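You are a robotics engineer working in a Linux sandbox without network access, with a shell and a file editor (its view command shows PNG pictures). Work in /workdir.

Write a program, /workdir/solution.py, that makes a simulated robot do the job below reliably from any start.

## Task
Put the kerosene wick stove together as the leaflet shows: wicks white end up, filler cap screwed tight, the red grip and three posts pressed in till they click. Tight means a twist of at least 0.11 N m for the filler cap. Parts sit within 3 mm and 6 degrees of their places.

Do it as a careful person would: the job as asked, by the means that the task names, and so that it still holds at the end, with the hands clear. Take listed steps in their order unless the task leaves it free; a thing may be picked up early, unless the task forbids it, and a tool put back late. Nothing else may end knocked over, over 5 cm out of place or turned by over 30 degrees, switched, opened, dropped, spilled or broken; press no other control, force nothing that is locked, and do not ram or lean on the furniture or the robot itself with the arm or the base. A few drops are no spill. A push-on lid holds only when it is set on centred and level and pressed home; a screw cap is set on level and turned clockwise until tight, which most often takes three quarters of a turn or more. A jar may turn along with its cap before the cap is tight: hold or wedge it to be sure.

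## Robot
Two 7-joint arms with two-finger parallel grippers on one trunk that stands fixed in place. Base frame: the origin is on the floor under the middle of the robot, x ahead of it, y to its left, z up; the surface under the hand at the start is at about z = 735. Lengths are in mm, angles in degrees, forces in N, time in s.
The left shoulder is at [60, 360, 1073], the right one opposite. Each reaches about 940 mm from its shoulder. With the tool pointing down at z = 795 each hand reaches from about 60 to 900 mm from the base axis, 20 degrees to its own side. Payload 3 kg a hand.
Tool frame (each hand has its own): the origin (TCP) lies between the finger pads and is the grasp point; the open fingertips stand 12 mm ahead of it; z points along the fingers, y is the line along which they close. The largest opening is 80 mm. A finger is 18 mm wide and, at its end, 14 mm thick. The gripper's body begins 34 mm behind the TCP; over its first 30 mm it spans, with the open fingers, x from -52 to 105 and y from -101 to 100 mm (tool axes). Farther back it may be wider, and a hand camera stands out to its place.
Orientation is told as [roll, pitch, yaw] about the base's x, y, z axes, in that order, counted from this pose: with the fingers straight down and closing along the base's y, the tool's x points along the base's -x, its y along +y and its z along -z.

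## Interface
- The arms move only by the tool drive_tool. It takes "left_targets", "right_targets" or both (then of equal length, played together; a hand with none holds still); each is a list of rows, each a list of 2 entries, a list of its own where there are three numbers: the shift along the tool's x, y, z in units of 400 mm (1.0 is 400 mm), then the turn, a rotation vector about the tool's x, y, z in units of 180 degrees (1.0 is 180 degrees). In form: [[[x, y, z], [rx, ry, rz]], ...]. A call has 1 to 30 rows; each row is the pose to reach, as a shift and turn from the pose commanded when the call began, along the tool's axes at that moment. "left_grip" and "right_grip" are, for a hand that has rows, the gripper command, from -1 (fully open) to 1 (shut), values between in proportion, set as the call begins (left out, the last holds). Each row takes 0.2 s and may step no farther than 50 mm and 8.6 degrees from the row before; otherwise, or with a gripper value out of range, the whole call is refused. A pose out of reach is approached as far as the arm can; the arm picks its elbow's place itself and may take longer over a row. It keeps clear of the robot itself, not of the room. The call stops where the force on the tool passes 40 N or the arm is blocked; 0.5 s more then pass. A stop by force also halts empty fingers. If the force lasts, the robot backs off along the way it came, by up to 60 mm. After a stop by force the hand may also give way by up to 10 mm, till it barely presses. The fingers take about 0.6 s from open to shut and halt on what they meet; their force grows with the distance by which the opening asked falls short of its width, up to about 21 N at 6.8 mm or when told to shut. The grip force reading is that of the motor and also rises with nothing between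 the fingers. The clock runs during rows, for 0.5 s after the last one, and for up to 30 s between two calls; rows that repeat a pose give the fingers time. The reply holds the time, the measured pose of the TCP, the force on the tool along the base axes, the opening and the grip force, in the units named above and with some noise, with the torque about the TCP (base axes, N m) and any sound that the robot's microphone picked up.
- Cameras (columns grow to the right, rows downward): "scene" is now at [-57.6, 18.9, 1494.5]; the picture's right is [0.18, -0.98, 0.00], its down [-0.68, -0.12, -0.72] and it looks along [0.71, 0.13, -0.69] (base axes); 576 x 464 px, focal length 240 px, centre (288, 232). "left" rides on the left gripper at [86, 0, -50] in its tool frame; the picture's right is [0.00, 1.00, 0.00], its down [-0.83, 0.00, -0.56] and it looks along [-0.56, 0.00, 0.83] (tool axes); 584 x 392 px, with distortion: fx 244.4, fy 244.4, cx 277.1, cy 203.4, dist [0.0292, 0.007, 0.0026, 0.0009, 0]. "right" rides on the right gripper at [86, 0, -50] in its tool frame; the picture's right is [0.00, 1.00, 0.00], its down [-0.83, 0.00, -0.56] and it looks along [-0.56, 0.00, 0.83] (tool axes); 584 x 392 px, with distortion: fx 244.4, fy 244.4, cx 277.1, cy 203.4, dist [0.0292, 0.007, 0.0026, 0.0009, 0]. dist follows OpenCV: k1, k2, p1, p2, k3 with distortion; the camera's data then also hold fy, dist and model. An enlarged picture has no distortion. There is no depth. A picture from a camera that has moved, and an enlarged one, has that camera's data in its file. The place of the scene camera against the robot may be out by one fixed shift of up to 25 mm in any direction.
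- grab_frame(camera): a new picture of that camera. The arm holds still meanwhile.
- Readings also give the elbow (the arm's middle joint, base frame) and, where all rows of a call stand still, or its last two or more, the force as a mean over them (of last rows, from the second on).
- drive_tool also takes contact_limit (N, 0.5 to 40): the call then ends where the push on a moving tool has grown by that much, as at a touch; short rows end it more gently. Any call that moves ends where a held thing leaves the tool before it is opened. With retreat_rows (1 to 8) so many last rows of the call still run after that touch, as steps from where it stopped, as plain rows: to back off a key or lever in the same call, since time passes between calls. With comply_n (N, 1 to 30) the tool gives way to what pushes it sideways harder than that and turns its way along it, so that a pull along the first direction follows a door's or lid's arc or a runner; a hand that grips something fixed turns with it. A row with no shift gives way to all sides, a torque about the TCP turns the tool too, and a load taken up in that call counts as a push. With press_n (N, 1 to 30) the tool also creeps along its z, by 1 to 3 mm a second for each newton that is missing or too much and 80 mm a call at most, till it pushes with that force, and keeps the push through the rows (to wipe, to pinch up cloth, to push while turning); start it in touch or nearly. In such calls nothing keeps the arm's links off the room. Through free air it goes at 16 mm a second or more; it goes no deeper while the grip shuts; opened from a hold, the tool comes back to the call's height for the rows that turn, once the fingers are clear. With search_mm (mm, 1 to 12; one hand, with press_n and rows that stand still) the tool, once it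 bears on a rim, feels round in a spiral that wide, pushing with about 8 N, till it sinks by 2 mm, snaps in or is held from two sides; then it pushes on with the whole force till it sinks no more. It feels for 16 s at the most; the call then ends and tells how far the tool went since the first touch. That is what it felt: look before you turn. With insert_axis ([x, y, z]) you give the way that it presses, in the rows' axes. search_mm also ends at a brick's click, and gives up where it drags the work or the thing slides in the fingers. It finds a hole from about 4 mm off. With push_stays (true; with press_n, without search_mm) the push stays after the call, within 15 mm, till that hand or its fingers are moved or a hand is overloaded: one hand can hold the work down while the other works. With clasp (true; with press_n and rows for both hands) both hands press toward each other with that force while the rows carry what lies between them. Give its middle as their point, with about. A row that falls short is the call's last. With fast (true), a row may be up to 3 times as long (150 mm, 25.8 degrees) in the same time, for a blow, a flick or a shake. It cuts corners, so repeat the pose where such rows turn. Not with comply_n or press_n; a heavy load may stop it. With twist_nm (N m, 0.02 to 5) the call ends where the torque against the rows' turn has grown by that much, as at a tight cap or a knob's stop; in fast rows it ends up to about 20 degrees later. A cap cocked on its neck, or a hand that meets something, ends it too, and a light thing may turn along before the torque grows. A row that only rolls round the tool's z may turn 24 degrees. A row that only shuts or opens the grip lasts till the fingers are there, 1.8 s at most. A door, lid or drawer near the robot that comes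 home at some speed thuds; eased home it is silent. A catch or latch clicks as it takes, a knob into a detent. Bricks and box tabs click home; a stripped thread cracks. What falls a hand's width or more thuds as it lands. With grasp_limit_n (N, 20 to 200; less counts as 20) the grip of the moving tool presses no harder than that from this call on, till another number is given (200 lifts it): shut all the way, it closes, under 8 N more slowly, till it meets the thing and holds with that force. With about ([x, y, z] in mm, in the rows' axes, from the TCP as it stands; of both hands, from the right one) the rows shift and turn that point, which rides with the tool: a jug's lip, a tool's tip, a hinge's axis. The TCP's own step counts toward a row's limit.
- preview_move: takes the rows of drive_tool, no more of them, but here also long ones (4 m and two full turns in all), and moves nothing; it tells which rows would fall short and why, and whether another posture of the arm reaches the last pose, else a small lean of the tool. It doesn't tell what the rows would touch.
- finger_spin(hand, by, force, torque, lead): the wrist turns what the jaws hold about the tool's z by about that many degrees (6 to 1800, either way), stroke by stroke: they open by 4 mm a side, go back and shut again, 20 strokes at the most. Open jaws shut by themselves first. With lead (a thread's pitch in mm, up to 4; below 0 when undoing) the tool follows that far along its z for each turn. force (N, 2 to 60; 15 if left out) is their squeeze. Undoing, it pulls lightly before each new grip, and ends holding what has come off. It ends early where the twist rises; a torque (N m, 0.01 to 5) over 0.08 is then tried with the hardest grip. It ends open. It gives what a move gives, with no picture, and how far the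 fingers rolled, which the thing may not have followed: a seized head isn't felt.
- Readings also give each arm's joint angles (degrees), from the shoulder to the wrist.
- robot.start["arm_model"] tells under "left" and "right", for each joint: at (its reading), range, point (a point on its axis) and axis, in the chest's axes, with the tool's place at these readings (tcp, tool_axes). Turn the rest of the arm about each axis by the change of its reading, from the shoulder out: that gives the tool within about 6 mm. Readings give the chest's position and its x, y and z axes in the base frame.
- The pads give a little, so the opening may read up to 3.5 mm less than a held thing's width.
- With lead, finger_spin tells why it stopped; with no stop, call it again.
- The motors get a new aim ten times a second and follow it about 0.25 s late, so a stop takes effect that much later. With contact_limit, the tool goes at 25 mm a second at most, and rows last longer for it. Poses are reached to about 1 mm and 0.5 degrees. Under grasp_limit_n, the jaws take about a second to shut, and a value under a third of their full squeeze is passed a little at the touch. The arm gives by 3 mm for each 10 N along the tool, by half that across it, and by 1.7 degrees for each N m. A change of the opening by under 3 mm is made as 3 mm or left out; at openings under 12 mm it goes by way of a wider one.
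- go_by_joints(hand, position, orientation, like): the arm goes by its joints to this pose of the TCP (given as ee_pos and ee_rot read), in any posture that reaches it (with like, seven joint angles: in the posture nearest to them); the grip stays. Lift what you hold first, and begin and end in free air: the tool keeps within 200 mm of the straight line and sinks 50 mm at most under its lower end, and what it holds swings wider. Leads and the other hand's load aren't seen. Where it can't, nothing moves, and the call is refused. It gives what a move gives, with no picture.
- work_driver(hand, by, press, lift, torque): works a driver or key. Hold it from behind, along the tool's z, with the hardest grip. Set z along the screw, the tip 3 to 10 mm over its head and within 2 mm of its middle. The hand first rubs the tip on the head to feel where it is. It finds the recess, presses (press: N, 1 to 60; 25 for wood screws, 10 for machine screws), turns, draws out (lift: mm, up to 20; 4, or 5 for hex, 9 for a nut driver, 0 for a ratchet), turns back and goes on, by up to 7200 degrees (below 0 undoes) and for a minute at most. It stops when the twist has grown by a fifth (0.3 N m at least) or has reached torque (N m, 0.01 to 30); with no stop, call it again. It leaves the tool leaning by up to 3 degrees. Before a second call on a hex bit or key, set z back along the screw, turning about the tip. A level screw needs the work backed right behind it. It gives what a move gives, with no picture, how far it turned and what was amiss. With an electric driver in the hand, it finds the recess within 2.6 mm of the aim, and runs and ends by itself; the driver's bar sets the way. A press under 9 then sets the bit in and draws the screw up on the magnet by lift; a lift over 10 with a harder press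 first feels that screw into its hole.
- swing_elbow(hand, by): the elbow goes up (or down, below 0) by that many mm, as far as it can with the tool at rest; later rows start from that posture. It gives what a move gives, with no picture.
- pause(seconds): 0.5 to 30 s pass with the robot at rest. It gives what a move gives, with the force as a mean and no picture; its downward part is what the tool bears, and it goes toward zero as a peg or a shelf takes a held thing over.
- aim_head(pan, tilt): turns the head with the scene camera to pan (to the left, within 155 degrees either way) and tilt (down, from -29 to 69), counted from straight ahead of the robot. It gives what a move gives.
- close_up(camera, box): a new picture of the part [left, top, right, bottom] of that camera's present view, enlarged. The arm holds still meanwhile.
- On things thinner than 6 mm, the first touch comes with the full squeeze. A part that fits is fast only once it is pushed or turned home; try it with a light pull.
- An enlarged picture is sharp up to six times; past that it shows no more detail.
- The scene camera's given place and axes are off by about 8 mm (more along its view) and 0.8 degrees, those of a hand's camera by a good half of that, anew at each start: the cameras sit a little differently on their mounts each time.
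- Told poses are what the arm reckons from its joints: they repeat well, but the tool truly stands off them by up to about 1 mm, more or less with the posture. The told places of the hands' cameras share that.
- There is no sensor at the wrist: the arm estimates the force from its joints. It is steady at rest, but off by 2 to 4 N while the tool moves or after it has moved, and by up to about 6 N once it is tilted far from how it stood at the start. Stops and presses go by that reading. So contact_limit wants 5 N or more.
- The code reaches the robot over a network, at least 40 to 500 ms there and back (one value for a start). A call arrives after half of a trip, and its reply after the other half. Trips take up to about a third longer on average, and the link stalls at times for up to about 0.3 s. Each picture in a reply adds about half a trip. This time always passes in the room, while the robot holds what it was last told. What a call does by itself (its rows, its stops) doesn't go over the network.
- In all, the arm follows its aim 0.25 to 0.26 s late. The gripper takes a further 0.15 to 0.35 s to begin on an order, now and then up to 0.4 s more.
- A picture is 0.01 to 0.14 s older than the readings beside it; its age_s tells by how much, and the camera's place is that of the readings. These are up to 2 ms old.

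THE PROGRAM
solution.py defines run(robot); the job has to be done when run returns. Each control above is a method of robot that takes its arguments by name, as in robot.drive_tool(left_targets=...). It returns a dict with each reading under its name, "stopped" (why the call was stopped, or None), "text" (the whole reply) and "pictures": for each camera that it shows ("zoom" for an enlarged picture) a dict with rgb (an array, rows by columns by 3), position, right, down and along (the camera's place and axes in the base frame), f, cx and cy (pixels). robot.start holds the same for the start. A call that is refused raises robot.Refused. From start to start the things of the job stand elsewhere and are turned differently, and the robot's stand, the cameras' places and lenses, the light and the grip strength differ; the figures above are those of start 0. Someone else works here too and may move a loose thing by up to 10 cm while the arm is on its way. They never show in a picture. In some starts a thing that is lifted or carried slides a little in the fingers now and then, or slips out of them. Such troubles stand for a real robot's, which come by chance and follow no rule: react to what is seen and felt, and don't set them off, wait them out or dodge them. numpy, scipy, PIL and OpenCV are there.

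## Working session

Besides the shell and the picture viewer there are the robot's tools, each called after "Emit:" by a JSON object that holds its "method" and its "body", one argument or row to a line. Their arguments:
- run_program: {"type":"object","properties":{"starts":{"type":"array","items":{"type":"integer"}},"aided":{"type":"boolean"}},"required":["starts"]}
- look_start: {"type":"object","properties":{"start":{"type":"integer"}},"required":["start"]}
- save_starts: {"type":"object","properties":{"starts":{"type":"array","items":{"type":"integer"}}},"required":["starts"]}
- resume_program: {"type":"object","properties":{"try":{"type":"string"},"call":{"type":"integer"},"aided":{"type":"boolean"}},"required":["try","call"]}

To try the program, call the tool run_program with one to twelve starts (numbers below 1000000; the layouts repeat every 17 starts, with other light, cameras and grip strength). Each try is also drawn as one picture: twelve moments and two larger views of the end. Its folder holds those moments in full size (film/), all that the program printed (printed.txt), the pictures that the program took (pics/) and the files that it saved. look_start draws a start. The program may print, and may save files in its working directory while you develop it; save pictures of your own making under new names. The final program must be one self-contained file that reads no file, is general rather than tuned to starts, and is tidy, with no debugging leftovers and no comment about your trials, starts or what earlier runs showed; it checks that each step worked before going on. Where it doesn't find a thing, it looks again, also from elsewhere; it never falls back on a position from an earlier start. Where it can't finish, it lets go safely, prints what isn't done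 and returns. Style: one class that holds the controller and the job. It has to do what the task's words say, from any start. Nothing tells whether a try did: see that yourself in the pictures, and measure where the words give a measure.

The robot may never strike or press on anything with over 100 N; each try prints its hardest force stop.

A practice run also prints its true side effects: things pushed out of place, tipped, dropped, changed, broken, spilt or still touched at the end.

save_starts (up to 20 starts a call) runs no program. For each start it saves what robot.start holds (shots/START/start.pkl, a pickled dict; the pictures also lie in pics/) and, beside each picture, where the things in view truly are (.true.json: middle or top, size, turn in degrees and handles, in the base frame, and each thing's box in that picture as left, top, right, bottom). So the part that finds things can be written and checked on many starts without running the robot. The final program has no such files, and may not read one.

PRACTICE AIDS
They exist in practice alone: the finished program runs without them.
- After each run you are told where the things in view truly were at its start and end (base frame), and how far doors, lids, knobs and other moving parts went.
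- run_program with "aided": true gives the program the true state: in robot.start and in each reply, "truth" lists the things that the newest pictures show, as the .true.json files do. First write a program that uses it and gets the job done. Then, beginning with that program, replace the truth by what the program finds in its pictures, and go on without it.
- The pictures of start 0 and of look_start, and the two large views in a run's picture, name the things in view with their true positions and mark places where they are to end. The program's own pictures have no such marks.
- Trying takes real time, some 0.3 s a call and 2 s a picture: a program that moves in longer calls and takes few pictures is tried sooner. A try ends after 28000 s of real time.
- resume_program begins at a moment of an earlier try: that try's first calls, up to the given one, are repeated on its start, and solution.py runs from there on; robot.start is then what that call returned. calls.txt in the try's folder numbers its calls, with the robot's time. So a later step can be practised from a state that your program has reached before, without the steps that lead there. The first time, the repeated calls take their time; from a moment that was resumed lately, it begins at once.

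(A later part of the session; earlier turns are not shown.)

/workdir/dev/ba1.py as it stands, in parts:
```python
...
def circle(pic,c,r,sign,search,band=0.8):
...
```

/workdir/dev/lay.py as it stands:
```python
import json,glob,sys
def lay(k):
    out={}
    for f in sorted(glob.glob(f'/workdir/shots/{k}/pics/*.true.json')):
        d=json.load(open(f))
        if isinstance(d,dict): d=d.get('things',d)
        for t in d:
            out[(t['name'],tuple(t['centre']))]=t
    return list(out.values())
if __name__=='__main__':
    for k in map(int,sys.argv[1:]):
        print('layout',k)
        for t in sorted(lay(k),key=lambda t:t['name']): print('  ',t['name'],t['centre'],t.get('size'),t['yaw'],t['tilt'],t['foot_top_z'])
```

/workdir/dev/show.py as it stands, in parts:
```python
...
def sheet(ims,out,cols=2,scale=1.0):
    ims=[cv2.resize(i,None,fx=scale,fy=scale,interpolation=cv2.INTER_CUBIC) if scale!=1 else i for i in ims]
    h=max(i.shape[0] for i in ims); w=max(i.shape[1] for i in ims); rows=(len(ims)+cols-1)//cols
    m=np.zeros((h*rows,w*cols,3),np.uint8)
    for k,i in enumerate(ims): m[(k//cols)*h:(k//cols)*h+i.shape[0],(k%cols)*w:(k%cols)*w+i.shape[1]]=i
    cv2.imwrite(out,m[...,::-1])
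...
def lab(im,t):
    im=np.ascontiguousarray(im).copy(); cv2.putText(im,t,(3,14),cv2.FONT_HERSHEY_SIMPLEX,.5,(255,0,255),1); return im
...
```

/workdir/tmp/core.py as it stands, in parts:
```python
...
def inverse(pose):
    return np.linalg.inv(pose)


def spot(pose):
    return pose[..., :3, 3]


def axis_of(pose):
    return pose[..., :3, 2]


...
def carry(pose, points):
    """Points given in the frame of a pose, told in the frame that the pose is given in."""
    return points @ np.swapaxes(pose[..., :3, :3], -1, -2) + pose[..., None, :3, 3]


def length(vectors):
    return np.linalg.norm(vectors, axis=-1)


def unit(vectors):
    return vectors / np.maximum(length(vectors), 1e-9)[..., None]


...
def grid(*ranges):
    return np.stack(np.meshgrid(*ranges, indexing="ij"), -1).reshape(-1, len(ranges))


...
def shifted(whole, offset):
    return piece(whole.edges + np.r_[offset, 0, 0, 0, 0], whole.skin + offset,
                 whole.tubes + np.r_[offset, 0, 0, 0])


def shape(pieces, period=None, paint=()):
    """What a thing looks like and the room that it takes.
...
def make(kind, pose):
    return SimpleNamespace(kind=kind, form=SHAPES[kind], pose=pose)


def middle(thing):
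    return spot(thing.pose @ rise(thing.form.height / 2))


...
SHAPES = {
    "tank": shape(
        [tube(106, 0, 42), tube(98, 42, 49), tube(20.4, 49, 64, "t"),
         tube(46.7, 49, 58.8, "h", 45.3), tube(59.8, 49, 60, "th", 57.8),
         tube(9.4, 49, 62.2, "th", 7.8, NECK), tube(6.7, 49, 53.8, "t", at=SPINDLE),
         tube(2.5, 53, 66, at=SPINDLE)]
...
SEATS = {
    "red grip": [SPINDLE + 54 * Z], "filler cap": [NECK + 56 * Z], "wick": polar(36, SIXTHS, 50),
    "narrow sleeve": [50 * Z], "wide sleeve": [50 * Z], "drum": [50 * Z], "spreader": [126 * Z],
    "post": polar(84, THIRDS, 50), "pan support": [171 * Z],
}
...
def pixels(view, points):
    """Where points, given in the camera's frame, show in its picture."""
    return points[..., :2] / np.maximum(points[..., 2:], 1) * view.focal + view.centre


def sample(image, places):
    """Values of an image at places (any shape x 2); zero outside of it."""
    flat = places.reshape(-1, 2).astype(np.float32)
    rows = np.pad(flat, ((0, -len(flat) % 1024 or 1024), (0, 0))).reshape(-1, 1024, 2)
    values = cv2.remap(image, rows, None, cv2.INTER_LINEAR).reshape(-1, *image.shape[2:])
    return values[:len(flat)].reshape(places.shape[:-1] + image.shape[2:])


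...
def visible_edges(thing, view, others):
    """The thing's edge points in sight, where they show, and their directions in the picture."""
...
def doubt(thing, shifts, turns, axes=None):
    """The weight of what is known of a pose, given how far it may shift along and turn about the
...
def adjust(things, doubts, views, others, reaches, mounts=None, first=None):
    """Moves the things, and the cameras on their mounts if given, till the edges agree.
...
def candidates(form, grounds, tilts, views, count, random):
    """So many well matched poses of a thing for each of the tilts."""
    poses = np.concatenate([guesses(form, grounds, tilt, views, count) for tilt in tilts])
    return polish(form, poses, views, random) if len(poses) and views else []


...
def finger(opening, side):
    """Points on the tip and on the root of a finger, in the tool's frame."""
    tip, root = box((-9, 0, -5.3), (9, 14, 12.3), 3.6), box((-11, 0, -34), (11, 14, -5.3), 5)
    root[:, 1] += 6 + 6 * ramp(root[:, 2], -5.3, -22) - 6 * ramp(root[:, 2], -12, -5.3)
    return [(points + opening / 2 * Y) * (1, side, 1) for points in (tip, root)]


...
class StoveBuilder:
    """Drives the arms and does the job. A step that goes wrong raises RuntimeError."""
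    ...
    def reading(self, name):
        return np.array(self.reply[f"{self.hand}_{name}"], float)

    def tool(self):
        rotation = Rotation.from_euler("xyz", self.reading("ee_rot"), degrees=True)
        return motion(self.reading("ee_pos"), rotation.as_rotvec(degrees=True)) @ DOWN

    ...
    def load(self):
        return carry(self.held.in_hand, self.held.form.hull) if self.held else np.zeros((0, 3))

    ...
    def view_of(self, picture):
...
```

Emit:
{"method": "run_program", "body": {
  "starts": [2,3,4,5,6,7,9,10,11,12,13,16]
}}

```text
start 2: the program ran to its end; ended at 119 s after 79 calls; force stops 0; side effects: none; picture: runs/018_start2/film.png
truly, at the start (base frame, mm): wick tube middle [632.0, -164.0, 770.0], turned -94.0 degrees; wick tube middle [562.0, -45.0, 758.0], turned 123.0 degrees; wick tube middle [638.0, -39.0, 770.0], turned 155.0 degrees; wick tube middle [565.0, -110.0, 758.0], turned -73.0 degrees; wick tube middle [649.0, -206.0, 770.0], turned -147.0 degrees; wick tube middle [550.0, -7.0, 741.0], turned -87.0 degrees; narrow pierced sleeve middle [728.0, 272.0, 789.0], turned 21.0 degrees; wide pierced sleeve middle [811.0, -258.0, 792.0], turned 2.0 degrees; burner drum middle [792.0, -125.0, 801.0], turned -90.0 degrees; flame spreader middle [638.0, 290.0, 760.0], turned -23.0 degrees; pan support middle [751.0, 453.0, 757.0], turned -107.0 degrees; filler cap middle [628.0, 138.0, 756.0], turned 149.0 degrees; wick raiser grip middle [550.0, 207.0, 747.0], turned -115.0 degrees; stove post middle [677.0, -175.0, 814.0], turned -90.0 degrees; stove post middle [677.0, -220.0, 814.0], turned -90.0 degrees; stove post middle [677.0, -265.0, 814.0], turned -90.0 degrees
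truly, at the end (base frame, mm): wick tube middle [632.0, -164.0, 770.0], turned -94.0 degrees; wick tube middle [562.0, -45.0, 758.0], turned 123.0 degrees; wick tube middle [638.0, -39.0, 770.0], turned 155.0 degrees; wick tube middle [565.0, -110.0, 758.0], turned -73.0 degrees; wick tube middle [649.0, -206.0, 770.0], turned -147.0 degrees; wick tube middle [550.0, -7.0, 741.0], turned -87.0 degrees; narrow pierced sleeve middle [728.0, 272.0, 789.0], turned 21.0 degrees; wide pierced sleeve middle [811.0, -258.0, 792.0], turned 2.0 degrees; burner drum middle [792.0, -125.0, 801.0], turned -90.0 degrees; flame spreader middle [638.0, 290.0, 760.0], turned -23.0 degrees; pan support middle [751.0, 453.0, 757.0], turned -107.0 degrees; filler cap middle [628.0, 138.0, 756.0], turned 149.0 degrees; wick raiser grip middle [550.0, 207.0, 747.0], turned -115.0 degrees; stove post middle [677.0, -175.0, 814.0], turned -90.0 degrees; stove post middle [677.0, -220.0, 814.0], turned -90.0 degrees; stove post middle [677.0, -265.0, 814.0], turned -90.0 degrees

start 3: the program ran to its end; ended at 131 s after 70 calls; force stops 0; side effects: none; picture: runs/018_start3/film.png
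truly, at the start (base frame, mm): wick tube middle [549.0, -47.0, 741.0], turned -90.0 degrees; wick tube middle [706.0, 9.0, 770.0], turned 127.0 degrees; wick tube middle [652.0, -27.0, 770.0], turned -85.0 degrees; wick tube middle [658.0, 6.0, 770.0], turned -90.0 degrees; wick tube middle [570.0, 91.0, 758.0], turned -31.0 degrees; wick tube middle [633.0, -241.0, 770.0], turned -167.0 degrees; narrow pierced sleeve middle [757.0, 380.0, 789.0], turned -90.0 degrees; wide pierced sleeve middle [792.0, -214.0, 792.0], turned -94.0 degrees; burner drum middle [792.0, -25.0, 801.0], turned -90.0 degrees; flame spreader middle [649.0, 384.0, 760.0], turned 169.0 degrees; pan support middle [701.0, 550.0, 757.0], turned 69.0 degrees; filler cap middle [612.0, 274.0, 756.0], turned 55.0 degrees; wick raiser grip middle [594.0, 173.0, 757.0], turned -25.0 degrees; stove post middle [677.0, -75.0, 814.0], turned -90.0 degrees; stove post middle [677.0, -120.0, 814.0], turned -90.0 degrees; stove post middle [677.0, -165.0, 814.0], turned -90.0 degrees
truly, at the end (base frame, mm): wick tube middle [549.0, -47.0, 741.0], turned -90.0 degrees; wick tube middle [706.0, 9.0, 770.0], turned 127.0 degrees; wick tube middle [652.0, -27.0, 770.0], turned -85.0 degrees; wick tube middle [658.0, 6.0, 770.0], turned -90.0 degrees; wick tube middle [570.0, 91.0, 758.0], turned -31.0 degrees; wick tube middle [633.0, -241.0, 770.0], turned -167.0 degrees; narrow pierced sleeve middle [757.0, 380.0, 789.0], turned -90.0 degrees; wide pierced sleeve middle [792.0, -214.0, 792.0], turned -94.0 degrees; burner drum middle [792.0, -25.0, 801.0], turned -90.0 degrees; flame spreader middle [649.0, 384.0, 760.0], turned 169.0 degrees; pan support middle [701.0, 550.0, 757.0], turned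 69.0 degrees; filler cap middle [612.0, 274.0, 756.0], turned 55.0 degrees; wick raiser grip middle [594.0, 173.0, 757.0], turned -25.0 degrees; stove post middle [677.0, -75.0, 814.0], turned -90.0 degrees; stove post middle [677.0, -120.0, 814.0], turned -90.0 degrees; stove post middle [677.0, -165.0, 814.0], turned -90.0 degrees

start 4: the program ran to its end; ended at 120 s after 78 calls; force stops 0; side effects: none; picture: runs/018_start4/film.png
truly, at the start (base frame, mm): wick tube middle [631.0, -40.0, 770.0], turned -17.0 degrees; wick tube middle [695.0, -25.0, 770.0], turned -159.0 degrees; wick tube middle [660.0, -129.0, 770.0], turned -16.0 degrees; wick tube middle [621.0, -128.0, 758.0], turned 118.0 degrees; wick tube middle [691.0, 54.0, 770.0], turned 167.0 degrees; wick tube middle [620.0, -299.0, 758.0], turned 28.0 degrees; narrow pierced sleeve middle [799.0, 319.0, 789.0], turned 16.0 degrees; wide pierced sleeve middle [909.0, -252.0, 792.0], turned 32.0 degrees; burner drum middle [842.0, -75.0, 801.0], turned -90.0 degrees; flame spreader middle [677.0, 290.0, 760.0], turned -90.0 degrees; pan support middle [786.0, 519.0, 757.0], turned -92.0 degrees; filler cap middle [672.0, 154.0, 756.0], turned -123.0 degrees; wick raiser grip middle [657.0, 39.0, 757.0], turned 11.0 degrees; stove post middle [727.0, -125.0, 814.0], turned -90.0 degrees; stove post middle [727.0, -170.0, 814.0], turned -90.0 degrees; stove post middle [727.0, -215.0, 814.0], turned -90.0 degrees
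truly, at the end (base frame, mm): wick tube middle [631.0, -40.0, 770.0], turned -17.0 degrees; wick tube middle [695.0, -25.0, 770.0], turned -159.0 degrees; wick tube middle [660.0, -129.0, 770.0], turned -16.0 degrees; wick tube middle [621.0, -128.0, 758.0], turned 118.0 degrees; wick tube middle [691.0, 54.0, 770.0], turned 167.0 degrees; wick tube middle [620.0, -299.0, 758.0], turned 28.0 degrees; narrow pierced sleeve middle [799.0, 319.0, 789.0], turned 16.0 degrees; wide pierced sleeve middle [909.0, -252.0, 792.0], turned 32.0 degrees; burner drum middle [842.0, -75.0, 801.0], turned -90.0 degrees; flame spreader middle [677.0, 290.0, 760.0], turned -90.0 degrees; pan support middle [786.0, 519.0, 757.0], turned -92.0 degrees; filler cap middle [672.0, 154.0, 756.0], turned -123.0 degrees; wick raiser grip middle [657.0, 39.0, 757.0], turned 11.0 degrees; stove post middle [727.0, -125.0, 814.0], turned -90.0 degrees; stove post middle [727.0, -170.0, 814.0], turned -90.0 degrees; stove post middle [727.0, -215.0, 814.0], turned -90.0 degrees

start 5: the program ran to its end; ended at 128 s after 69 calls; force stops 0; side effects: none; picture: runs/018_start5/film.png
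truly, at the start (base frame, mm): wick tube middle [705.0, -112.0, 770.0], turned -85.0 degrees; wick tube middle [550.0, 23.0, 741.0], turned -93.0 degrees; wick tube middle [680.0, -38.0, 770.0], turned 160.0 degrees; wick tube middle [607.0, 35.0, 770.0], turned -42.0 degrees; wick tube middle [619.0, -298.0, 770.0], turned -116.0 degrees; wick tube middle [731.0, -173.0, 770.0], turned -169.0 degrees; narrow pierced sleeve middle [757.0, 330.0, 789.0], turned -90.0 degrees; wide pierced sleeve middle [776.0, -298.0, 792.0], turned 47.0 degrees; burner drum middle [792.0, -75.0, 801.0], turned -90.0 degrees; flame spreader middle [627.0, 290.0, 760.0], turned -90.0 degrees; pan support middle [700.0, 474.0, 757.0], turned -175.0 degrees; filler cap middle [631.0, 202.0, 756.0], turned -180.0 degrees; wick raiser grip middle [604.0, 74.0, 757.0], turned 65.0 degrees; stove post middle [677.0, -125.0, 814.0], turned -90.0 degrees; stove post middle [677.0, -170.0, 814.0], turned -90.0 degrees; stove post middle [677.0, -215.0, 814.0], turned -90.0 degrees
truly, at the end (base frame, mm): wick tube middle [705.0, -112.0, 770.0], turned -85.0 degrees; wick tube middle [550.0, 23.0, 741.0], turned -93.0 degrees; wick tube middle [680.0, -38.0, 770.0], turned 160.0 degrees; wick tube middle [607.0, 35.0, 770.0], turned -42.0 degrees; wick tube middle [731.0, -173.0, 770.0], turned -169.0 degrees; narrow pierced sleeve middle [757.0, 330.0, 789.0], turned -90.0 degrees; wide pierced sleeve middle [776.0, -298.0, 792.0], turned 47.0 degrees; burner drum middle [792.0, -75.0, 801.0], turned -90.0 degrees; flame spreader middle [627.0, 290.0, 760.0], turned -90.0 degrees; pan support middle [700.0, 474.0, 757.0], turned -175.0 degrees; filler cap middle [631.0, 202.0, 756.0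], turned -180.0 degrees; wick raiser grip middle [604.0, 74.0, 757.0], turned 65.0 degrees; stove post middle [677.0, -125.0, 814.0], turned -90.0 degrees; stove post middle [677.0, -170.0, 814.0], turned -90.0 degrees; stove post middle [677.0, -215.0, 814.0], turned -90.0 degrees; stove work board middle [747.0, 140.0, 753.0], turned -90.0 degrees

start 6: the program ran to its end; ended at 183 s after 98 calls; force stops 0; side effects: none; picture: runs/018_start6/film.png
truly, at the start (base frame, mm): wick tube middle [575.0, -104.0, 754.0], turned 159.0 degrees; wick tube middle [642.0, -129.0, 770.0], turned 3.0 degrees; wick tube middle [747.0, -68.0, 770.0], turned -9.0 degrees; wick tube middle [656.0, -74.0, 770.0], turned 102.0 degrees; wick tube middle [668.0, -315.0, 747.0], turned 53.0 degrees; wick tube middle [648.0, -170.0, 770.0], turned -69.0 degrees; narrow pierced sleeve middle [757.0, 330.0, 789.0], turned -90.0 degrees; wide pierced sleeve middle [837.0, -258.0, 792.0], turned -50.0 degrees; burner drum middle [834.0, -94.0, 801.0], turned -92.0 degrees; flame spreader middle [660.0, 325.0, 760.0], turned 87.0 degrees; pan support middle [631.0, 504.0, 757.0], turned 94.0 degrees; filler cap middle [628.0, 217.0, 756.0], turned 35.0 degrees; wick raiser grip middle [566.0, 165.0, 747.0], turned 82.0 degrees; stove post middle [677.0, -125.0, 814.0], turned -90.0 degrees; stove post middle [677.0, -170.0, 814.0], turned -90.0 degrees; stove post middle [677.0, -215.0, 814.0], turned -90.0 degrees
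truly, at the end (base frame, mm): wick tube middle [575.0, -104.0, 754.0], turned 159.0 degrees; wick tube middle [642.0, -129.0, 770.0], turned 3.0 degrees; wick tube middle [747.0, -68.0, 770.0], turned -9.0 degrees; wick tube middle [656.0, -74.0, 770.0], turned 102.0 degrees; wick tube middle [668.0, -315.0, 747.0], turned 53.0 degrees; wick tube middle [648.0, -170.0, 770.0], turned -69.0 degrees; narrow pierced sleeve middle [757.0, 330.0, 789.0], turned -90.0 degrees; wide pierced sleeve middle [837.0, -258.0, 792.0], turned -50.0 degrees; burner drum middle [834.0, -94.0, 801.0], turned -92.0 degrees; flame spreader middle [660.0, 325.0, 760.0], turned 87.0 degrees; pan support middle [631.0, 504.0, 757.0], turned 94.0 degrees; filler cap middle [628.0, 217.0, 756.0], turned 35.0 degrees; wick raiser grip middle [566.0, 165.0, 747.0], turned 82.0 degrees; stove post middle [677.0, -125.0, 814.0], turned -90.0 degrees; stove post middle [677.0, -170.0, 814.0], turned -90.0 degrees; stove post middle [677.0, -215.0, 814.0], turned -90.0 degrees

start 7: the program ran to its end; ended at 120 s after 79 calls; force stops 0; side effects: none; picture: runs/018_start7/film.png
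truly, at the start (base frame, mm): wick tube middle [599.0, 27.0, 741.0], turned -95.0 degrees; wick tube middle [739.0, -33.0, 770.0], turned 98.0 degrees; wick tube middle [744.0, 0.0, 770.0], turned -116.0 degrees; wick tube middle [599.0, -89.0, 741.0], turned 91.0 degrees; wick tube middle [712.0, -198.0, 770.0], turned 81.0 degrees; wick tube middle [618.0, -213.0, 758.0], turned -58.0 degrees; narrow pierced sleeve middle [807.0, 380.0, 789.0], turned -90.0 degrees; wide pierced sleeve middle [839.0, -219.0, 792.0], turned 117.0 degrees; burner drum middle [842.0, -25.0, 801.0], turned -90.0 degrees; flame spreader middle [701.0, 396.0, 760.0], turned 67.0 degrees; pan support middle [784.0, 556.0, 757.0], turned -99.0 degrees; filler cap middle [664.0, 218.0, 756.0], turned -134.0 degrees; wick raiser grip middle [657.0, 272.0, 757.0], turned -99.0 degrees; stove post middle [727.0, -75.0, 814.0], turned -90.0 degrees; stove post middle [727.0, -120.0, 814.0], turned -90.0 degrees; stove post middle [727.0, -165.0, 814.0], turned -90.0 degrees
truly, at the end (base frame, mm): wick tube middle [599.0, 27.0, 741.0], turned -95.0 degrees; wick tube middle [739.0, -33.0, 770.0], turned 98.0 degrees; wick tube middle [744.0, 0.0, 770.0], turned -116.0 degrees; wick tube middle [599.0, -89.0, 741.0], turned 91.0 degrees; narrow pierced sleeve middle [807.0, 380.0, 789.0], turned -90.0 degrees; wide pierced sleeve middle [839.0, -219.0, 792.0], turned 117.0 degrees; burner drum middle [842.0, -25.0, 801.0], turned -90.0 degrees; flame spreader middle [701.0, 396.0, 760.0], turned 67.0 degrees; pan support middle [784.0, 556.0, 757.0], turned -99.0 degrees; filler cap middle [664.0, 218.0, 756.0], turned -134.0 degrees; wick raiser grip middle [657.0, 272.0, 757.0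], turned -99.0 degrees; stove post middle [727.0, -75.0, 814.0], turned -90.0 degrees; stove post middle [727.0, -120.0, 814.0], turned -90.0 degrees; stove post middle [727.0, -165.0, 814.0], turned -90.0 degrees; stove work board middle [797.0, 190.0, 753.0], turned -90.0 degrees; stove tank middle [859.0, 190.0, 782.0], turned -90.0 degrees

start 9: the program ran to its end; ended at 107 s after 69 calls; force stops 0; side effects: none; picture: runs/018_start9/film.png
truly, at the start (base frame, mm): wick tube middle [660.0, -82.0, 770.0], turned -149.0 degrees; wick tube middle [549.0, -51.0, 741.0], turned -89.0 degrees; wick tube middle [694.0, -95.0, 770.0], turned -98.0 degrees; wick tube middle [566.0, -126.0, 758.0], turned -54.0 degrees; wick tube middle [578.0, -274.0, 770.0], turned -87.0 degrees; wick tube middle [585.0, -216.0, 770.0], turned -91.0 degrees; narrow pierced sleeve middle [757.0, 280.0, 789.0], turned -90.0 degrees; wide pierced sleeve middle [784.0, -306.0, 792.0], turned 147.0 degrees; burner drum middle [792.0, -125.0, 801.0], turned -90.0 degrees; flame spreader middle [625.0, 224.0, 760.0], turned 4.0 degrees; pan support middle [683.0, 425.0, 757.0], turned -75.0 degrees; filler cap middle [627.0, 130.0, 756.0], turned -90.0 degrees; wick raiser grip middle [636.0, -2.0, 757.0], turned -42.0 degrees; stove post middle [677.0, -175.0, 814.0], turned -90.0 degrees; stove post middle [677.0, -220.0, 814.0], turned -90.0 degrees; stove post middle [677.0, -265.0, 814.0], turned -90.0 degrees
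truly, at the end (base frame, mm): wick tube middle [660.0, -82.0, 770.0], turned -149.0 degrees; wick tube middle [549.0, -51.0, 741.0], turned -89.0 degrees; wick tube middle [694.0, -95.0, 770.0], turned -98.0 degrees; wick tube middle [566.0, -126.0, 758.0], turned -54.0 degrees; wick tube middle [578.0, -274.0, 770.0], turned -87.0 degrees; wick tube middle [585.0, -216.0, 770.0], turned -91.0 degrees; narrow pierced sleeve middle [757.0, 280.0, 789.0], turned -90.0 degrees; wide pierced sleeve middle [784.0, -306.0, 792.0], turned 147.0 degrees; burner drum middle [792.0, -125.0, 801.0], turned -90.0 degrees; flame spreader middle [625.0, 224.0, 760.0], turned 4.0 degrees; pan support middle [683.0, 425.0, 757.0], turned -75.0 degrees; filler cap middle [627.0, 130.0, 756.0], turned -90.0 degrees; wick raiser grip middle [636.0, -2.0, 757.0], turned -42.0 degrees; stove post middle [677.0, -175.0, 814.0], turned -90.0 degrees; stove post middle [677.0, -220.0, 814.0], turned -90.0 degrees; stove post middle [677.0, -265.0, 814.0], turned -90.0 degrees

start 10: the program ran to its end; ended at 93 s after 69 calls; force stops 0; side effects: none; picture: runs/018_start10/film.png
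truly, at the start (base frame, mm): wick tube middle [696.0, -82.0, 770.0], turned -17.0 degrees; wick tube middle [611.0, -121.0, 758.0], turned 121.0 degrees; wick tube middle [679.0, -154.0, 770.0], turned 165.0 degrees; wick tube middle [746.0, -133.0, 770.0], turned 154.0 degrees; wick tube middle [618.0, -233.0, 758.0], turned 120.0 degrees; wick tube middle [671.0, -331.0, 770.0], turned -25.0 degrees; narrow pierced sleeve middle [807.0, 280.0, 789.0], turned -90.0 degrees; wide pierced sleeve middle [924.0, -279.0, 792.0], turned 18.0 degrees; burner drum middle [842.0, -125.0, 801.0], turned -90.0 degrees; flame spreader middle [677.0, 240.0, 760.0], turned -90.0 degrees; pan support middle [733.0, 425.0, 757.0], turned -75.0 degrees; filler cap middle [660.0, 71.0, 756.0], turned -50.0 degrees; wick raiser grip middle [600.0, 180.0, 747.0], turned 82.0 degrees; stove post middle [727.0, -175.0, 814.0], turned -90.0 degrees; stove post middle [727.0, -220.0, 814.0], turned -90.0 degrees; stove post middle [727.0, -265.0, 814.0], turned -90.0 degrees
truly, at the end (base frame, mm): wick tube middle [696.0, -82.0, 770.0], turned -17.0 degrees; wick tube middle [611.0, -121.0, 758.0], turned 121.0 degrees; wick tube middle [679.0, -154.0, 770.0], turned 165.0 degrees; wick tube middle [746.0, -133.0, 770.0], turned 154.0 degrees; wick tube middle [618.0, -233.0, 758.0], turned 120.0 degrees; wick tube middle [671.0, -331.0, 770.0], turned -25.0 degrees; narrow pierced sleeve middle [807.0, 280.0, 789.0], turned -90.0 degrees; wide pierced sleeve middle [924.0, -279.0, 792.0], turned 18.0 degrees; burner drum middle [842.0, -125.0, 801.0], turned -90.0 degrees; flame spreader middle [677.0, 240.0, 760.0], turned -90.0 degrees; pan support middle [733.0, 425.0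, 757.0], turned -75.0 degrees; filler cap middle [660.0, 71.0, 756.0], turned -50.0 degrees; wick raiser grip middle [600.0, 180.0, 747.0], turned 82.0 degrees; stove post middle [727.0, -175.0, 814.0], turned -90.0 degrees; stove post middle [727.0, -220.0, 814.0], turned -90.0 degrees; stove post middle [727.0, -265.0, 814.0], turned -90.0 degrees

start 11: the program ran to its end; ended at 144 s after 78 calls; force stops 0; side effects: none; picture: runs/018_start11/film.png
truly, at the start (base frame, mm): wick tube middle [660.0, -38.0, 770.0], turned 168.0 degrees; wick tube middle [604.0, 29.0, 770.0], turned -159.0 degrees; wick tube middle [686.0, -88.0, 770.0], turned -93.0 degrees; wick tube middle [584.0, -10.0, 770.0], turned 8.0 degrees; wick tube middle [635.0, -160.0, 770.0], turned -156.0 degrees; wick tube middle [677.0, -255.0, 770.0], turned -155.0 degrees; narrow pierced sleeve middle [757.0, 330.0, 789.0], turned -90.0 degrees; wide pierced sleeve middle [879.0, -289.0, 790.0], turned -10.0 degrees; burner drum middle [792.0, -75.0, 801.0], turned -90.0 degrees; flame spreader middle [658.0, 325.0, 760.0], turned -173.0 degrees; pan support middle [638.0, 481.0, 757.0], turned -79.0 degrees; filler cap middle [627.0, 180.0, 756.0], turned -90.0 degrees; wick raiser grip middle [583.0, 195.0, 757.0], turned 134.0 degrees; stove post middle [677.0, -125.0, 814.0], turned -90.0 degrees; stove post middle [677.0, -170.0, 814.0], turned -90.0 degrees; stove post middle [677.0, -215.0, 814.0], turned -90.0 degrees
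truly, at the end (base frame, mm): wick tube middle [660.0, -38.0, 770.0], turned 168.0 degrees; wick tube middle [604.0, 29.0, 770.0], turned -159.0 degrees; wick tube middle [686.0, -88.0, 770.0], turned -93.0 degrees; wick tube middle [584.0, -10.0, 770.0], turned 8.0 degrees; wick tube middle [635.0, -160.0, 770.0], turned -156.0 degrees; wick tube middle [677.0, -255.0, 770.0], turned -155.0 degrees; narrow pierced sleeve middle [757.0, 330.0, 789.0], turned -90.0 degrees; wide pierced sleeve middle [879.0, -289.0, 790.0], turned -10.0 degrees; burner drum middle [792.0, -75.0, 801.0], turned -90.0 degrees; flame spreader middle [658.0, 325.0, 760.0], turned -173.0 degrees; pan support middle [638.0, 481.0, 757.0], turned -79.0 degrees; filler cap middle [627.0, 180.0, 756.0], turned -90.0 degrees; wick raiser grip middle [583.0, 195.0, 757.0], turned 134.0 degrees; stove post middle [677.0, -125.0, 814.0], turned -90.0 degrees; stove post middle [677.0, -170.0, 814.0], turned -90.0 degrees; stove post middle [677.0, -215.0, 814.0], turned -90.0 degrees

start 12: the program ran to its end; ended at 188 s after 99 calls; force stops 0; side effects: none; picture: runs/018_start12/film.png
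truly, at the start (base frame, mm): wick tube middle [664.0, -41.0, 770.0], turned -139.0 degrees; wick tube middle [549.0, -36.0, 741.0], turned -89.0 degrees; wick tube middle [548.0, 26.0, 741.0], turned -91.0 degrees; wick tube middle [682.0, -14.0, 770.0], turned -2.0 degrees; wick tube middle [739.0, -173.0, 770.0], turned 55.0 degrees; wick tube middle [701.0, -196.0, 770.0], turned -15.0 degrees; narrow pierced sleeve middle [732.0, 412.0, 789.0], turned 23.0 degrees; wide pierced sleeve middle [827.0, -271.0, 789.0], turned 70.0 degrees; burner drum middle [792.0, -25.0, 801.0], turned -90.0 degrees; flame spreader middle [612.0, 365.0, 760.0], turned -162.0 degrees; pan support middle [634.0, 561.0, 757.0], turned -89.0 degrees; filler cap middle [611.0, 231.0, 756.0], turned -179.0 degrees; wick raiser grip middle [560.0, 103.0, 747.0], turned 82.0 degrees; stove post middle [677.0, -75.0, 814.0], turned -90.0 degrees; stove post middle [677.0, -120.0, 814.0], turned -90.0 degrees; stove post middle [677.0, -165.0, 814.0], turned -90.0 degrees
truly, at the end (base frame, mm): wick tube middle [664.0, -41.0, 770.0], turned -139.0 degrees; wick tube middle [549.0, -36.0, 741.0], turned -89.0 degrees; wick tube middle [548.0, 26.0, 741.0], turned -91.0 degrees; wick tube middle [682.0, -14.0, 770.0], turned -2.0 degrees; wick tube middle [701.0, -196.0, 770.0], turned -15.0 degrees; narrow pierced sleeve middle [732.0, 412.0, 789.0], turned 23.0 degrees; wide pierced sleeve middle [827.0, -271.0, 789.0], turned 70.0 degrees; burner drum middle [792.0, -25.0, 801.0], turned -90.0 degrees; flame spreader middle [612.0, 365.0, 760.0], turned -162.0 degrees; pan support middle [634.0, 561.0, 757.0], turned -89.0 degrees; filler cap middle [611.0, 231.0, 756.0],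 turned -179.0 degrees; wick raiser grip middle [560.0, 103.0, 747.0], turned 82.0 degrees; stove post middle [677.0, -75.0, 814.0], turned -90.0 degrees; stove post middle [677.0, -120.0, 814.0], turned -90.0 degrees; stove post middle [677.0, -165.0, 814.0], turned -90.0 degrees; stove work board middle [747.0, 190.0, 753.0], turned -90.0 degrees

start 13: the program ran to its end; ended at 91 s after 60 calls; force stops 0; side effects: none; picture: runs/018_start13/film.png
truly, at the start (base frame, mm): wick tube middle [688.0, -39.0, 770.0], turned 155.0 degrees; wick tube middle [568.0, -79.0, 758.0], turned -71.0 degrees; wick tube middle [570.0, -118.0, 758.0], turned 162.0 degrees; wick tube middle [641.0, -65.0, 770.0], turned 23.0 degrees; wick tube middle [720.0, -270.0, 770.0], turned 166.0 degrees; wick tube middle [628.0, -184.0, 770.0], turned -30.0 degrees; narrow pierced sleeve middle [757.0, 330.0, 789.0], turned -90.0 degrees; wide pierced sleeve middle [864.0, -250.0, 792.0], turned 166.0 degrees; burner drum middle [792.0, -75.0, 801.0], turned -90.0 degrees; flame spreader middle [627.0, 290.0, 760.0], turned -90.0 degrees; pan support middle [683.0, 475.0, 757.0], turned -75.0 degrees; filler cap middle [695.0, 328.0, 756.0], turned -95.0 degrees; wick raiser grip middle [605.0, 72.0, 757.0], turned 158.0 degrees; stove post middle [677.0, -125.0, 814.0], turned -90.0 degrees; stove post middle [677.0, -170.0, 814.0], turned -90.0 degrees; stove post middle [677.0, -215.0, 814.0], turned -90.0 degrees
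truly, at the end (base frame, mm): wick tube middle [688.0, -39.0, 770.0], turned 155.0 degrees; wick tube middle [568.0, -79.0, 758.0], turned -71.0 degrees; wick tube middle [570.0, -118.0, 758.0], turned 162.0 degrees; wick tube middle [641.0, -65.0, 770.0], turned 23.0 degrees; wick tube middle [720.0, -270.0, 770.0], turned 166.0 degrees; wick tube middle [628.0, -184.0, 770.0], turned -30.0 degrees; narrow pierced sleeve middle [757.0, 330.0, 789.0], turned -90.0 degrees; wide pierced sleeve middle [864.0, -250.0, 792.0], turned 166.0 degrees; burner drum middle [792.0, -75.0, 801.0], turned -90.0 degrees; flame spreader middle [627.0, 290.0, 760.0], turned -90.0 degrees; pan support middle [683.0, 475.0, 757.0], turned -75.0 degrees; filler cap middle [695.0, 328.0, 756.0], turned -95.0 degrees; wick raiser grip middle [605.0, 72.0, 757.0], turned 158.0 degrees; stove post middle [677.0, -125.0, 814.0], turned -90.0 degrees; stove post middle [677.0, -170.0, 814.0], turned -90.0 degrees; stove post middle [677.0, -215.0, 814.0], turned -90.0 degrees

start 16: the program ran to its end; ended at 132 s after 78 calls; force stops 0; side effects: none; picture: runs/018_start16/film.png
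truly, at the start (base frame, mm): wick tube middle [616.0, -86.0, 758.0], turned -112.0 degrees; wick tube middle [658.0, -139.0, 770.0], turned -70.0 degrees; wick tube middle [685.0, -47.0, 770.0], turned -1.0 degrees; wick tube middle [702.0, -145.0, 770.0], turned 21.0 degrees; wick tube middle [693.0, -346.0, 770.0], turned 133.0 degrees; wick tube middle [646.0, -321.0, 770.0], turned -148.0 degrees; narrow pierced sleeve middle [807.0, 280.0, 789.0], turned -90.0 degrees; wide pierced sleeve middle [816.0, -308.0, 792.0], turned 5.0 degrees; burner drum middle [842.0, -125.0, 801.0], turned -90.0 degrees; flame spreader middle [677.0, 240.0, 760.0], turned -90.0 degrees; pan support middle [773.0, 431.0, 757.0], turned 172.0 degrees; filler cap middle [675.0, 96.0, 756.0], turned -128.0 degrees; wick raiser grip middle [617.0, 160.0, 747.0], turned 89.0 degrees; stove post middle [727.0, -175.0, 814.0], turned -90.0 degrees; stove post middle [727.0, -220.0, 814.0], turned -90.0 degrees; stove post middle [727.0, -265.0, 814.0], turned -90.0 degrees
truly, at the end (base frame, mm): wick tube middle [616.0, -86.0, 758.0], turned -112.0 degrees; wick tube middle [658.0, -139.0, 770.0], turned -70.0 degrees; wick tube middle [685.0, -47.0, 770.0], turned -1.0 degrees; wick tube middle [702.0, -145.0, 770.0], turned 21.0 degrees; wick tube middle [693.0, -346.0, 770.0], turned 133.0 degrees; wick tube middle [646.0, -321.0, 770.0], turned -148.0 degrees; narrow pierced sleeve middle [807.0, 280.0, 789.0], turned -90.0 degrees; wide pierced sleeve middle [816.0, -308.0, 792.0], turned 5.0 degrees; burner drum middle [842.0, -125.0, 801.0], turned -90.0 degrees; flame spreader middle [677.0, 240.0, 760.0], turned -90.0 degrees; pan support middle [773.0, 431.0, 757.0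], turned 172.0 degrees; filler cap middle [675.0, 96.0, 756.0], turned -128.0 degrees; wick raiser grip middle [617.0, 160.0, 747.0], turned 89.0 degrees; stove post middle [727.0, -175.0, 814.0], turned -90.0 degrees; stove post middle [727.0, -220.0, 814.0], turned -90.0 degrees; stove post middle [727.0, -265.0, 814.0], turned -90.0 degrees
```

```bash
cd /workdir; pkill -f "seq 1 120"; sed -n '41,50p;201,210p' tmp/top.log; for d in runs/018_*; do echo $d $(grep -c preview $d/log.txt) $(grep -h "survey" $d/log.txt | cut -c20-) $(tail -1 $d/log.txt | sed 's/.*real/real/'); done; grep -h "preview\|!!\|pause" runs/018_*/log.txt | cut -c1-200 | head
```

```text
07:04:10
MiB Mem :   3984.7 total,   3014.9 free,    853.0 used,    338.2 buff/cache     
MiB Swap:      0.0 total,      0.0 free,      0.0 used.   3131.7 avail Mem 

  PID USER      PR  NI    VIRT    RES    SHR S  %CPU  %MEM     TIME+ COMMAND
 2094 root      20   0       0      0      0 I   4.9   0.0   0:15.38 kdamond.0
    1 root      10 -10   70728  17412   9916 S   0.0   0.4   0:35.21 process_a+
    2 root      20   0       0      0      0 S   0.0   0.0   0:00.00 kthreadd
    3 root      20   0       0      0      0 S   0.0   0.0   0:00.00 pool_work+
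    4 root       0 -20       0      0      0 I   0.0   0.0   0:00.00 kworker/R+
07:08:13
MiB Mem :   3984.7 total,   2622.5 free,    968.2 used,    620.3 buff/cache     
MiB Swap:      0.0 total,      0.0 free,      0.0 used.   3016.5 avail Mem 

  PID USER      PR  NI    VIRT    RES    SHR S  %CPU  %MEM     TIME+ COMMAND
    1 root      10 -10   72880  18936   9916 S   0.0   0.5   0:37.53 process_a+
    2 root      20   0       0      0      0 S   0.0   0.0   0:00.00 kthreadd
    3 root      20   0       0      0      0 S   0.0   0.0   0:00.00 pool_work+
    4 root       0 -20       0      0      0 I   0.0   0.0   0:00.00 kworker/R+
    5 root       0 -20       0      0      0 I   0.0   0.0   0:00.00 kworker/R+
runs/018_start10 0 [array([ 2.6, -2.8, -0.5, -1.9, -7.6, -3.3]), array([-2.4, 2.6, 2.4, -3.2, 1.7, -3.5])] real 122 mem 278
runs/018_start11 0 [array([-1.7, -1.9, 2.6, -1.9, -4.3, 0.2]), array([-5.5, 0.9, 0.9, -0.5, -3.4, 0.3])] real 168 mem 279
runs/018_start12 0 [array([-1.8, 2.1, 3. , -1.8, 0.2, -4.2]), array([ 2.6, -1.3, 3.9, -0.1, 3.2, -1.1])] real 258 mem 275
runs/018_start13 0 [array([ 3.9, 1.5, 1.6, -0.8, -1. , 0. ]), array([ 3.6, 2.4, 8.6, -1.7, 1.6, -5.8])] real 117 mem 279
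runs/018_start16 0 [array([-3.2, 2.3, 0.9, 1.9, 2.3, 1.1]), array([-9.3, -1.1, 4.6, 1.3, 4.9, 3.9])] real 204 mem 279
runs/018_start2 0 [array([ 0.4, -2.5, 7.6, -6.1, -0.5, -1.6]), array([-5.8, -0.1, 4.2, -2.8, 2.6, 2.8])] real 161 mem 277
runs/018_start3 0 [array([-1.5, -2.7, 3.6, -3.2, -7.1, 0.2]), array([ 5.5, 4.6, 0.1, -0.6, 0.5, -3.8])] real 178 mem 270
runs/018_start4 0 [array([-0.2, -2. , 4.4, 2.7, -1.4, -4.3]), array([-1.2, 3.2, 3.5, 1.2, 1.4, -1.9])] real 190 mem 270
runs/018_start5 0 [array([-1.3, -1.3, 0.8, 8.5, -2.5, -2. ]), array([-1.9, -2.3, -7.3, -6.4, -4. , -0.9])] real 165 mem 269
runs/018_start6 0 [array([-1.2, -3.5, 0.4, 5.6, 0.8, -1.3]), array([-3.8, -0.9, -4.4, -4. , -2.8, -6.6])] real 204 mem 278
runs/018_start7 0 [array([ 4.5, 0.1, 0.5, -0.2, -4.2, -1.8]), array([ 3.2, -4.5, 0.4, 0.2, 5.7, -1. ])] real 194 mem 270
runs/018_start9 0 [array([-0.1, -5.2, -1.8, 0.1, -0.4, -3.8]), array([-0.3, -1.5, 8.7, -1.5, -5.7, -3.3])] real 150 mem 279
```

```bash
cd /workdir; cat > dev/h.py <<'E'
import sys,pickle,time,numpy as np,cv2,glob
sys.path.insert(0,'/workdir/tmp'); sys.path.insert(0,'/workdir/dev')
from core import *
from lay import lay
from show import sheet,lab
cv2.setNumThreads(1)
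np.set_printoptions(precision=1,suppress=True,linewidth=200)
NAMES={'burner drum':'drum','filler cap':'filler cap','flame spreader':'spreader','narrow pierced sleeve':'narrow sleeve','pan support':'pan support','stove post':'post','wick raiser grip':'red grip','wick tube':'wick','wide pierced sleeve':'wide sleeve'}
def truth(run): 
    k=int(run.split('start')[-1])%17
    return [(NAMES[t['name']],np.array(t['centre']),t['tilt'],t['yaw']) for t in lay(k) if t['name'] in NAMES]
def records(run):
    f=open(run+'/views.pkl','rb'); out=[]
    while True:
        try: out.append(pickle.load(f))
        except Exception: return out
def thing(t):
    if not t: return None
    x=make(t[0],t[1]); x.in_hand=t[2]; return x
def builder(snap):
    b=StoveBuilder.__new__(StoveBuilder)
    b.random=np.random.default_rng(0); b.hand=snap['hand']; b.stove=thing(snap['stove']); b.held=thing(snap['held'])
    b.fixtures=[thing(t) for t in snap['fixtures']]; b.loose=[thing(t) for t in snap['loose']]; b.lost=[thing(t) for t in snap['lost']]
    b.mounts=dict(snap['mounts']); b.fitted=list(snap['fitted']); b.goal=snap['goal']; b.shunned=[]
    b.seats={k:[s for s in v if not any(fk==k and length((fs-s)[:2])<1 for fk,fs in b.fitted)] for k,v in SEATS.items()}
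    for k,s in b.fitted: b.stove.form=shape([b.stove.form,shifted(SHAPES[k],s)],period=360)
    return b
def view(rec,mounts=None):
    b=StoveBuilder.__new__(StoveBuilder); b.hand=rec['snap']['hand']; b.reply=rec['reply']
    v=b.view_of(rec['pic']); v.camera=v.told@(mounts or rec['snap']['mounts'])[b.hand]; v.rgb=np.asarray(rec['pic']['rgb']); v.n=rec['n']; v.where=rec['where']; v.tool=b.tool()
    for points in (part for side in (1,-1) for part in finger(b.reading("opening"),side)):
        local=carry(inverse(v.camera)@b.tool(),points); c=cv2.convexHull(np.round(pixels(v,local)).astype(np.int32))
        cv2.fillConvexPoly(v.range,c,float(local[:,2].min())); cv2.polylines(v.range,[c],True,float(local[:,2].min()),7)
    return v
def draw(v,things,s=2,others=(),im=None,col=(0,255,0)):
    im=cv2.resize(v.rgb,None,fx=s,fy=s,interpolation=cv2.INTER_CUBIC) if im is None else im
    for t in things:
        if not len(t.form.edges): continue
        _,p,_=visible_edges(t,v,[*others,t])
        for q in p: cv2.circle(im,tuple(int(round(c)) for c in (q+.5)*s-.5),0 if s<2 else 1,col,-1)
    return im
def crop(v,centre,half=45,size=180,things=()):
    l=carry(inverse(v.camera),np.array([centre],float))[0]; p=pixels(v,l); r=half*v.focal/l[2]
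    if not(0<p[0]<v.rgb.shape[1] and 0<p[1]<v.rgb.shape[0]) or l[2]<0: return None
    s=size/2/r; M=np.array([[s,0,size/2-s*p[0]],[0,s,size/2-s*p[1]]])
    im=cv2.warpAffine(v.rgb,M,(size,size),flags=cv2.INTER_CUBIC)
    for t in things:
        _,q,_=visible_edges(t,v,[t])
        for x in q: cv2.circle(im,tuple(int(round(c)) for c in M@np.r_[x,1]),0,(0,255,0),-1)
    return im
E
cat > dev/h0.py <<'E'
from h import *
ims=[]
for run,kinds in (('runs/018_start6',('red grip','spreader')),('runs/018_start12',('red grip','filler cap')),('runs/018_start9',('red grip','post'))):
    R=records(run); V=[view(r,R[-1]['snap']['mounts']) for r in R[:-1]]
    for kind in kinds:
        c=[t for t in truth(run) if t[0]==kind][-1][1]
        cs=[(crop(v,c,40 if kind!='post' else 80,150),v) for v in V]; cs=[(i,v) for i,v in cs if i is not None]
        cs=sorted(cs,key=lambda x:length(spot(x[1].camera)-c)/x[1].focal)[:8]
        ims+=[lab(i,'%d %.1f'%(v.n,length(spot(v.camera)-c)/v.focal)) for i,v in cs]+[np.zeros((150,150,3),np.uint8)]*(8-len(cs))
sheet(ims,'tmp/a.png',8)
E
cd /workdir; python dev/h0.py
```

```text
(no output)
```

View /workdir/tmp/a.png

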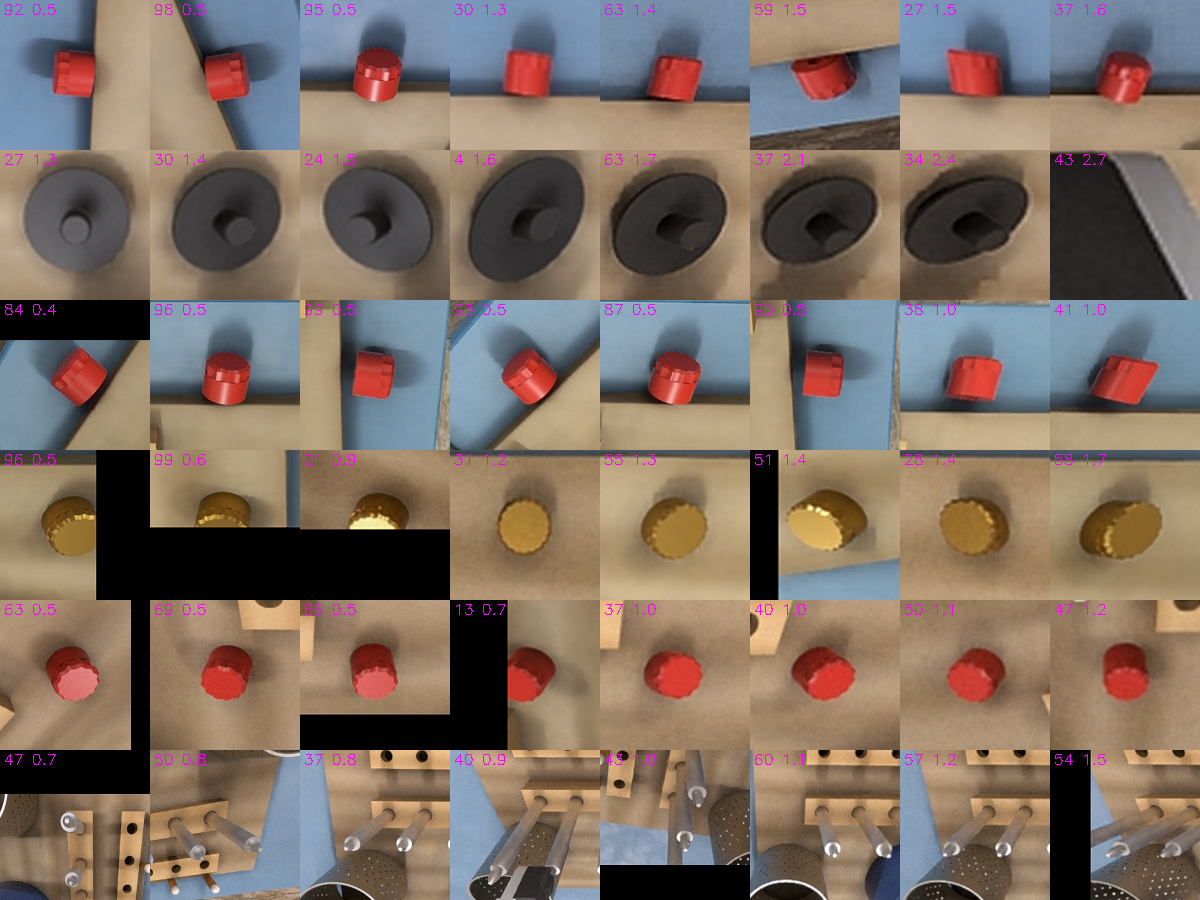

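```bash
cd /workdir; cat > dev/h1.py <<'E'
from h import *
ims=[]
for run in ('runs/018_start6','runs/018_start16','runs/018_start2'):
    R=records(run); V=[view(r,R[-1]['snap']['mounts']) for r in R[:-1]]
    c=[t for t in truth(run) if t[0]=='red grip'][-1]; print(c)
    c=c[1]; V=sorted([v for v in V if crop(v,c,20) is not None],key=lambda v:length(spot(v.camera)-c)/v.focal)[:3]
    P=candidates(SHAPES['red grip'],np.array([[*c[:2],735.]])+grid([-2,0,2],[-2,0,2],[0]),[90],V,1,np.random.default_rng(0))
    t=make('red grip',P[0]); adjust([t],[doubt(t,(3,3,3),(8,8,8))],V,[],(1.5,1))
    print(middle(t),axis_of(t.pose)*100)
    ims+=[crop(v,c,20,300,[t]) for v in V]
    # side on rectified
    v=V[0]; a=np.arange(-15,15,.1); A,Bb=np.meshgrid(a,a); ax=axis_of(t.pose); u=unit(np.cross(ax,spot(v.camera)-middle(t)))
    P=middle(t)+A[...,None]*ax+Bb[...,None]*u; im=sample(v.rgb.astype(np.float32),pixels(v,carry(inverse(v.camera),P))).astype(np.uint8)
    for g in range(0,300,50): im[g,:20]=0; im[:20,g]=0
    ims.append(im)
sheet(ims,'tmp/a.png',4)
E
python dev/h1.py
```

```text
('red grip', array([566., 165., 747.]), 87, 82.0)
[566.3 166.  746.1] [99.6 -4.4  7.7]
('red grip', array([617., 160., 747.]), 90, 89.0)
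[617.1 159.2 746.6] [99.7  0.5  7.5]
('red grip', array([550., 207., 747.]), 90, -115.0)
[550.8 206.3 746.4] [ 90.8 -41.8  -2.4]
```

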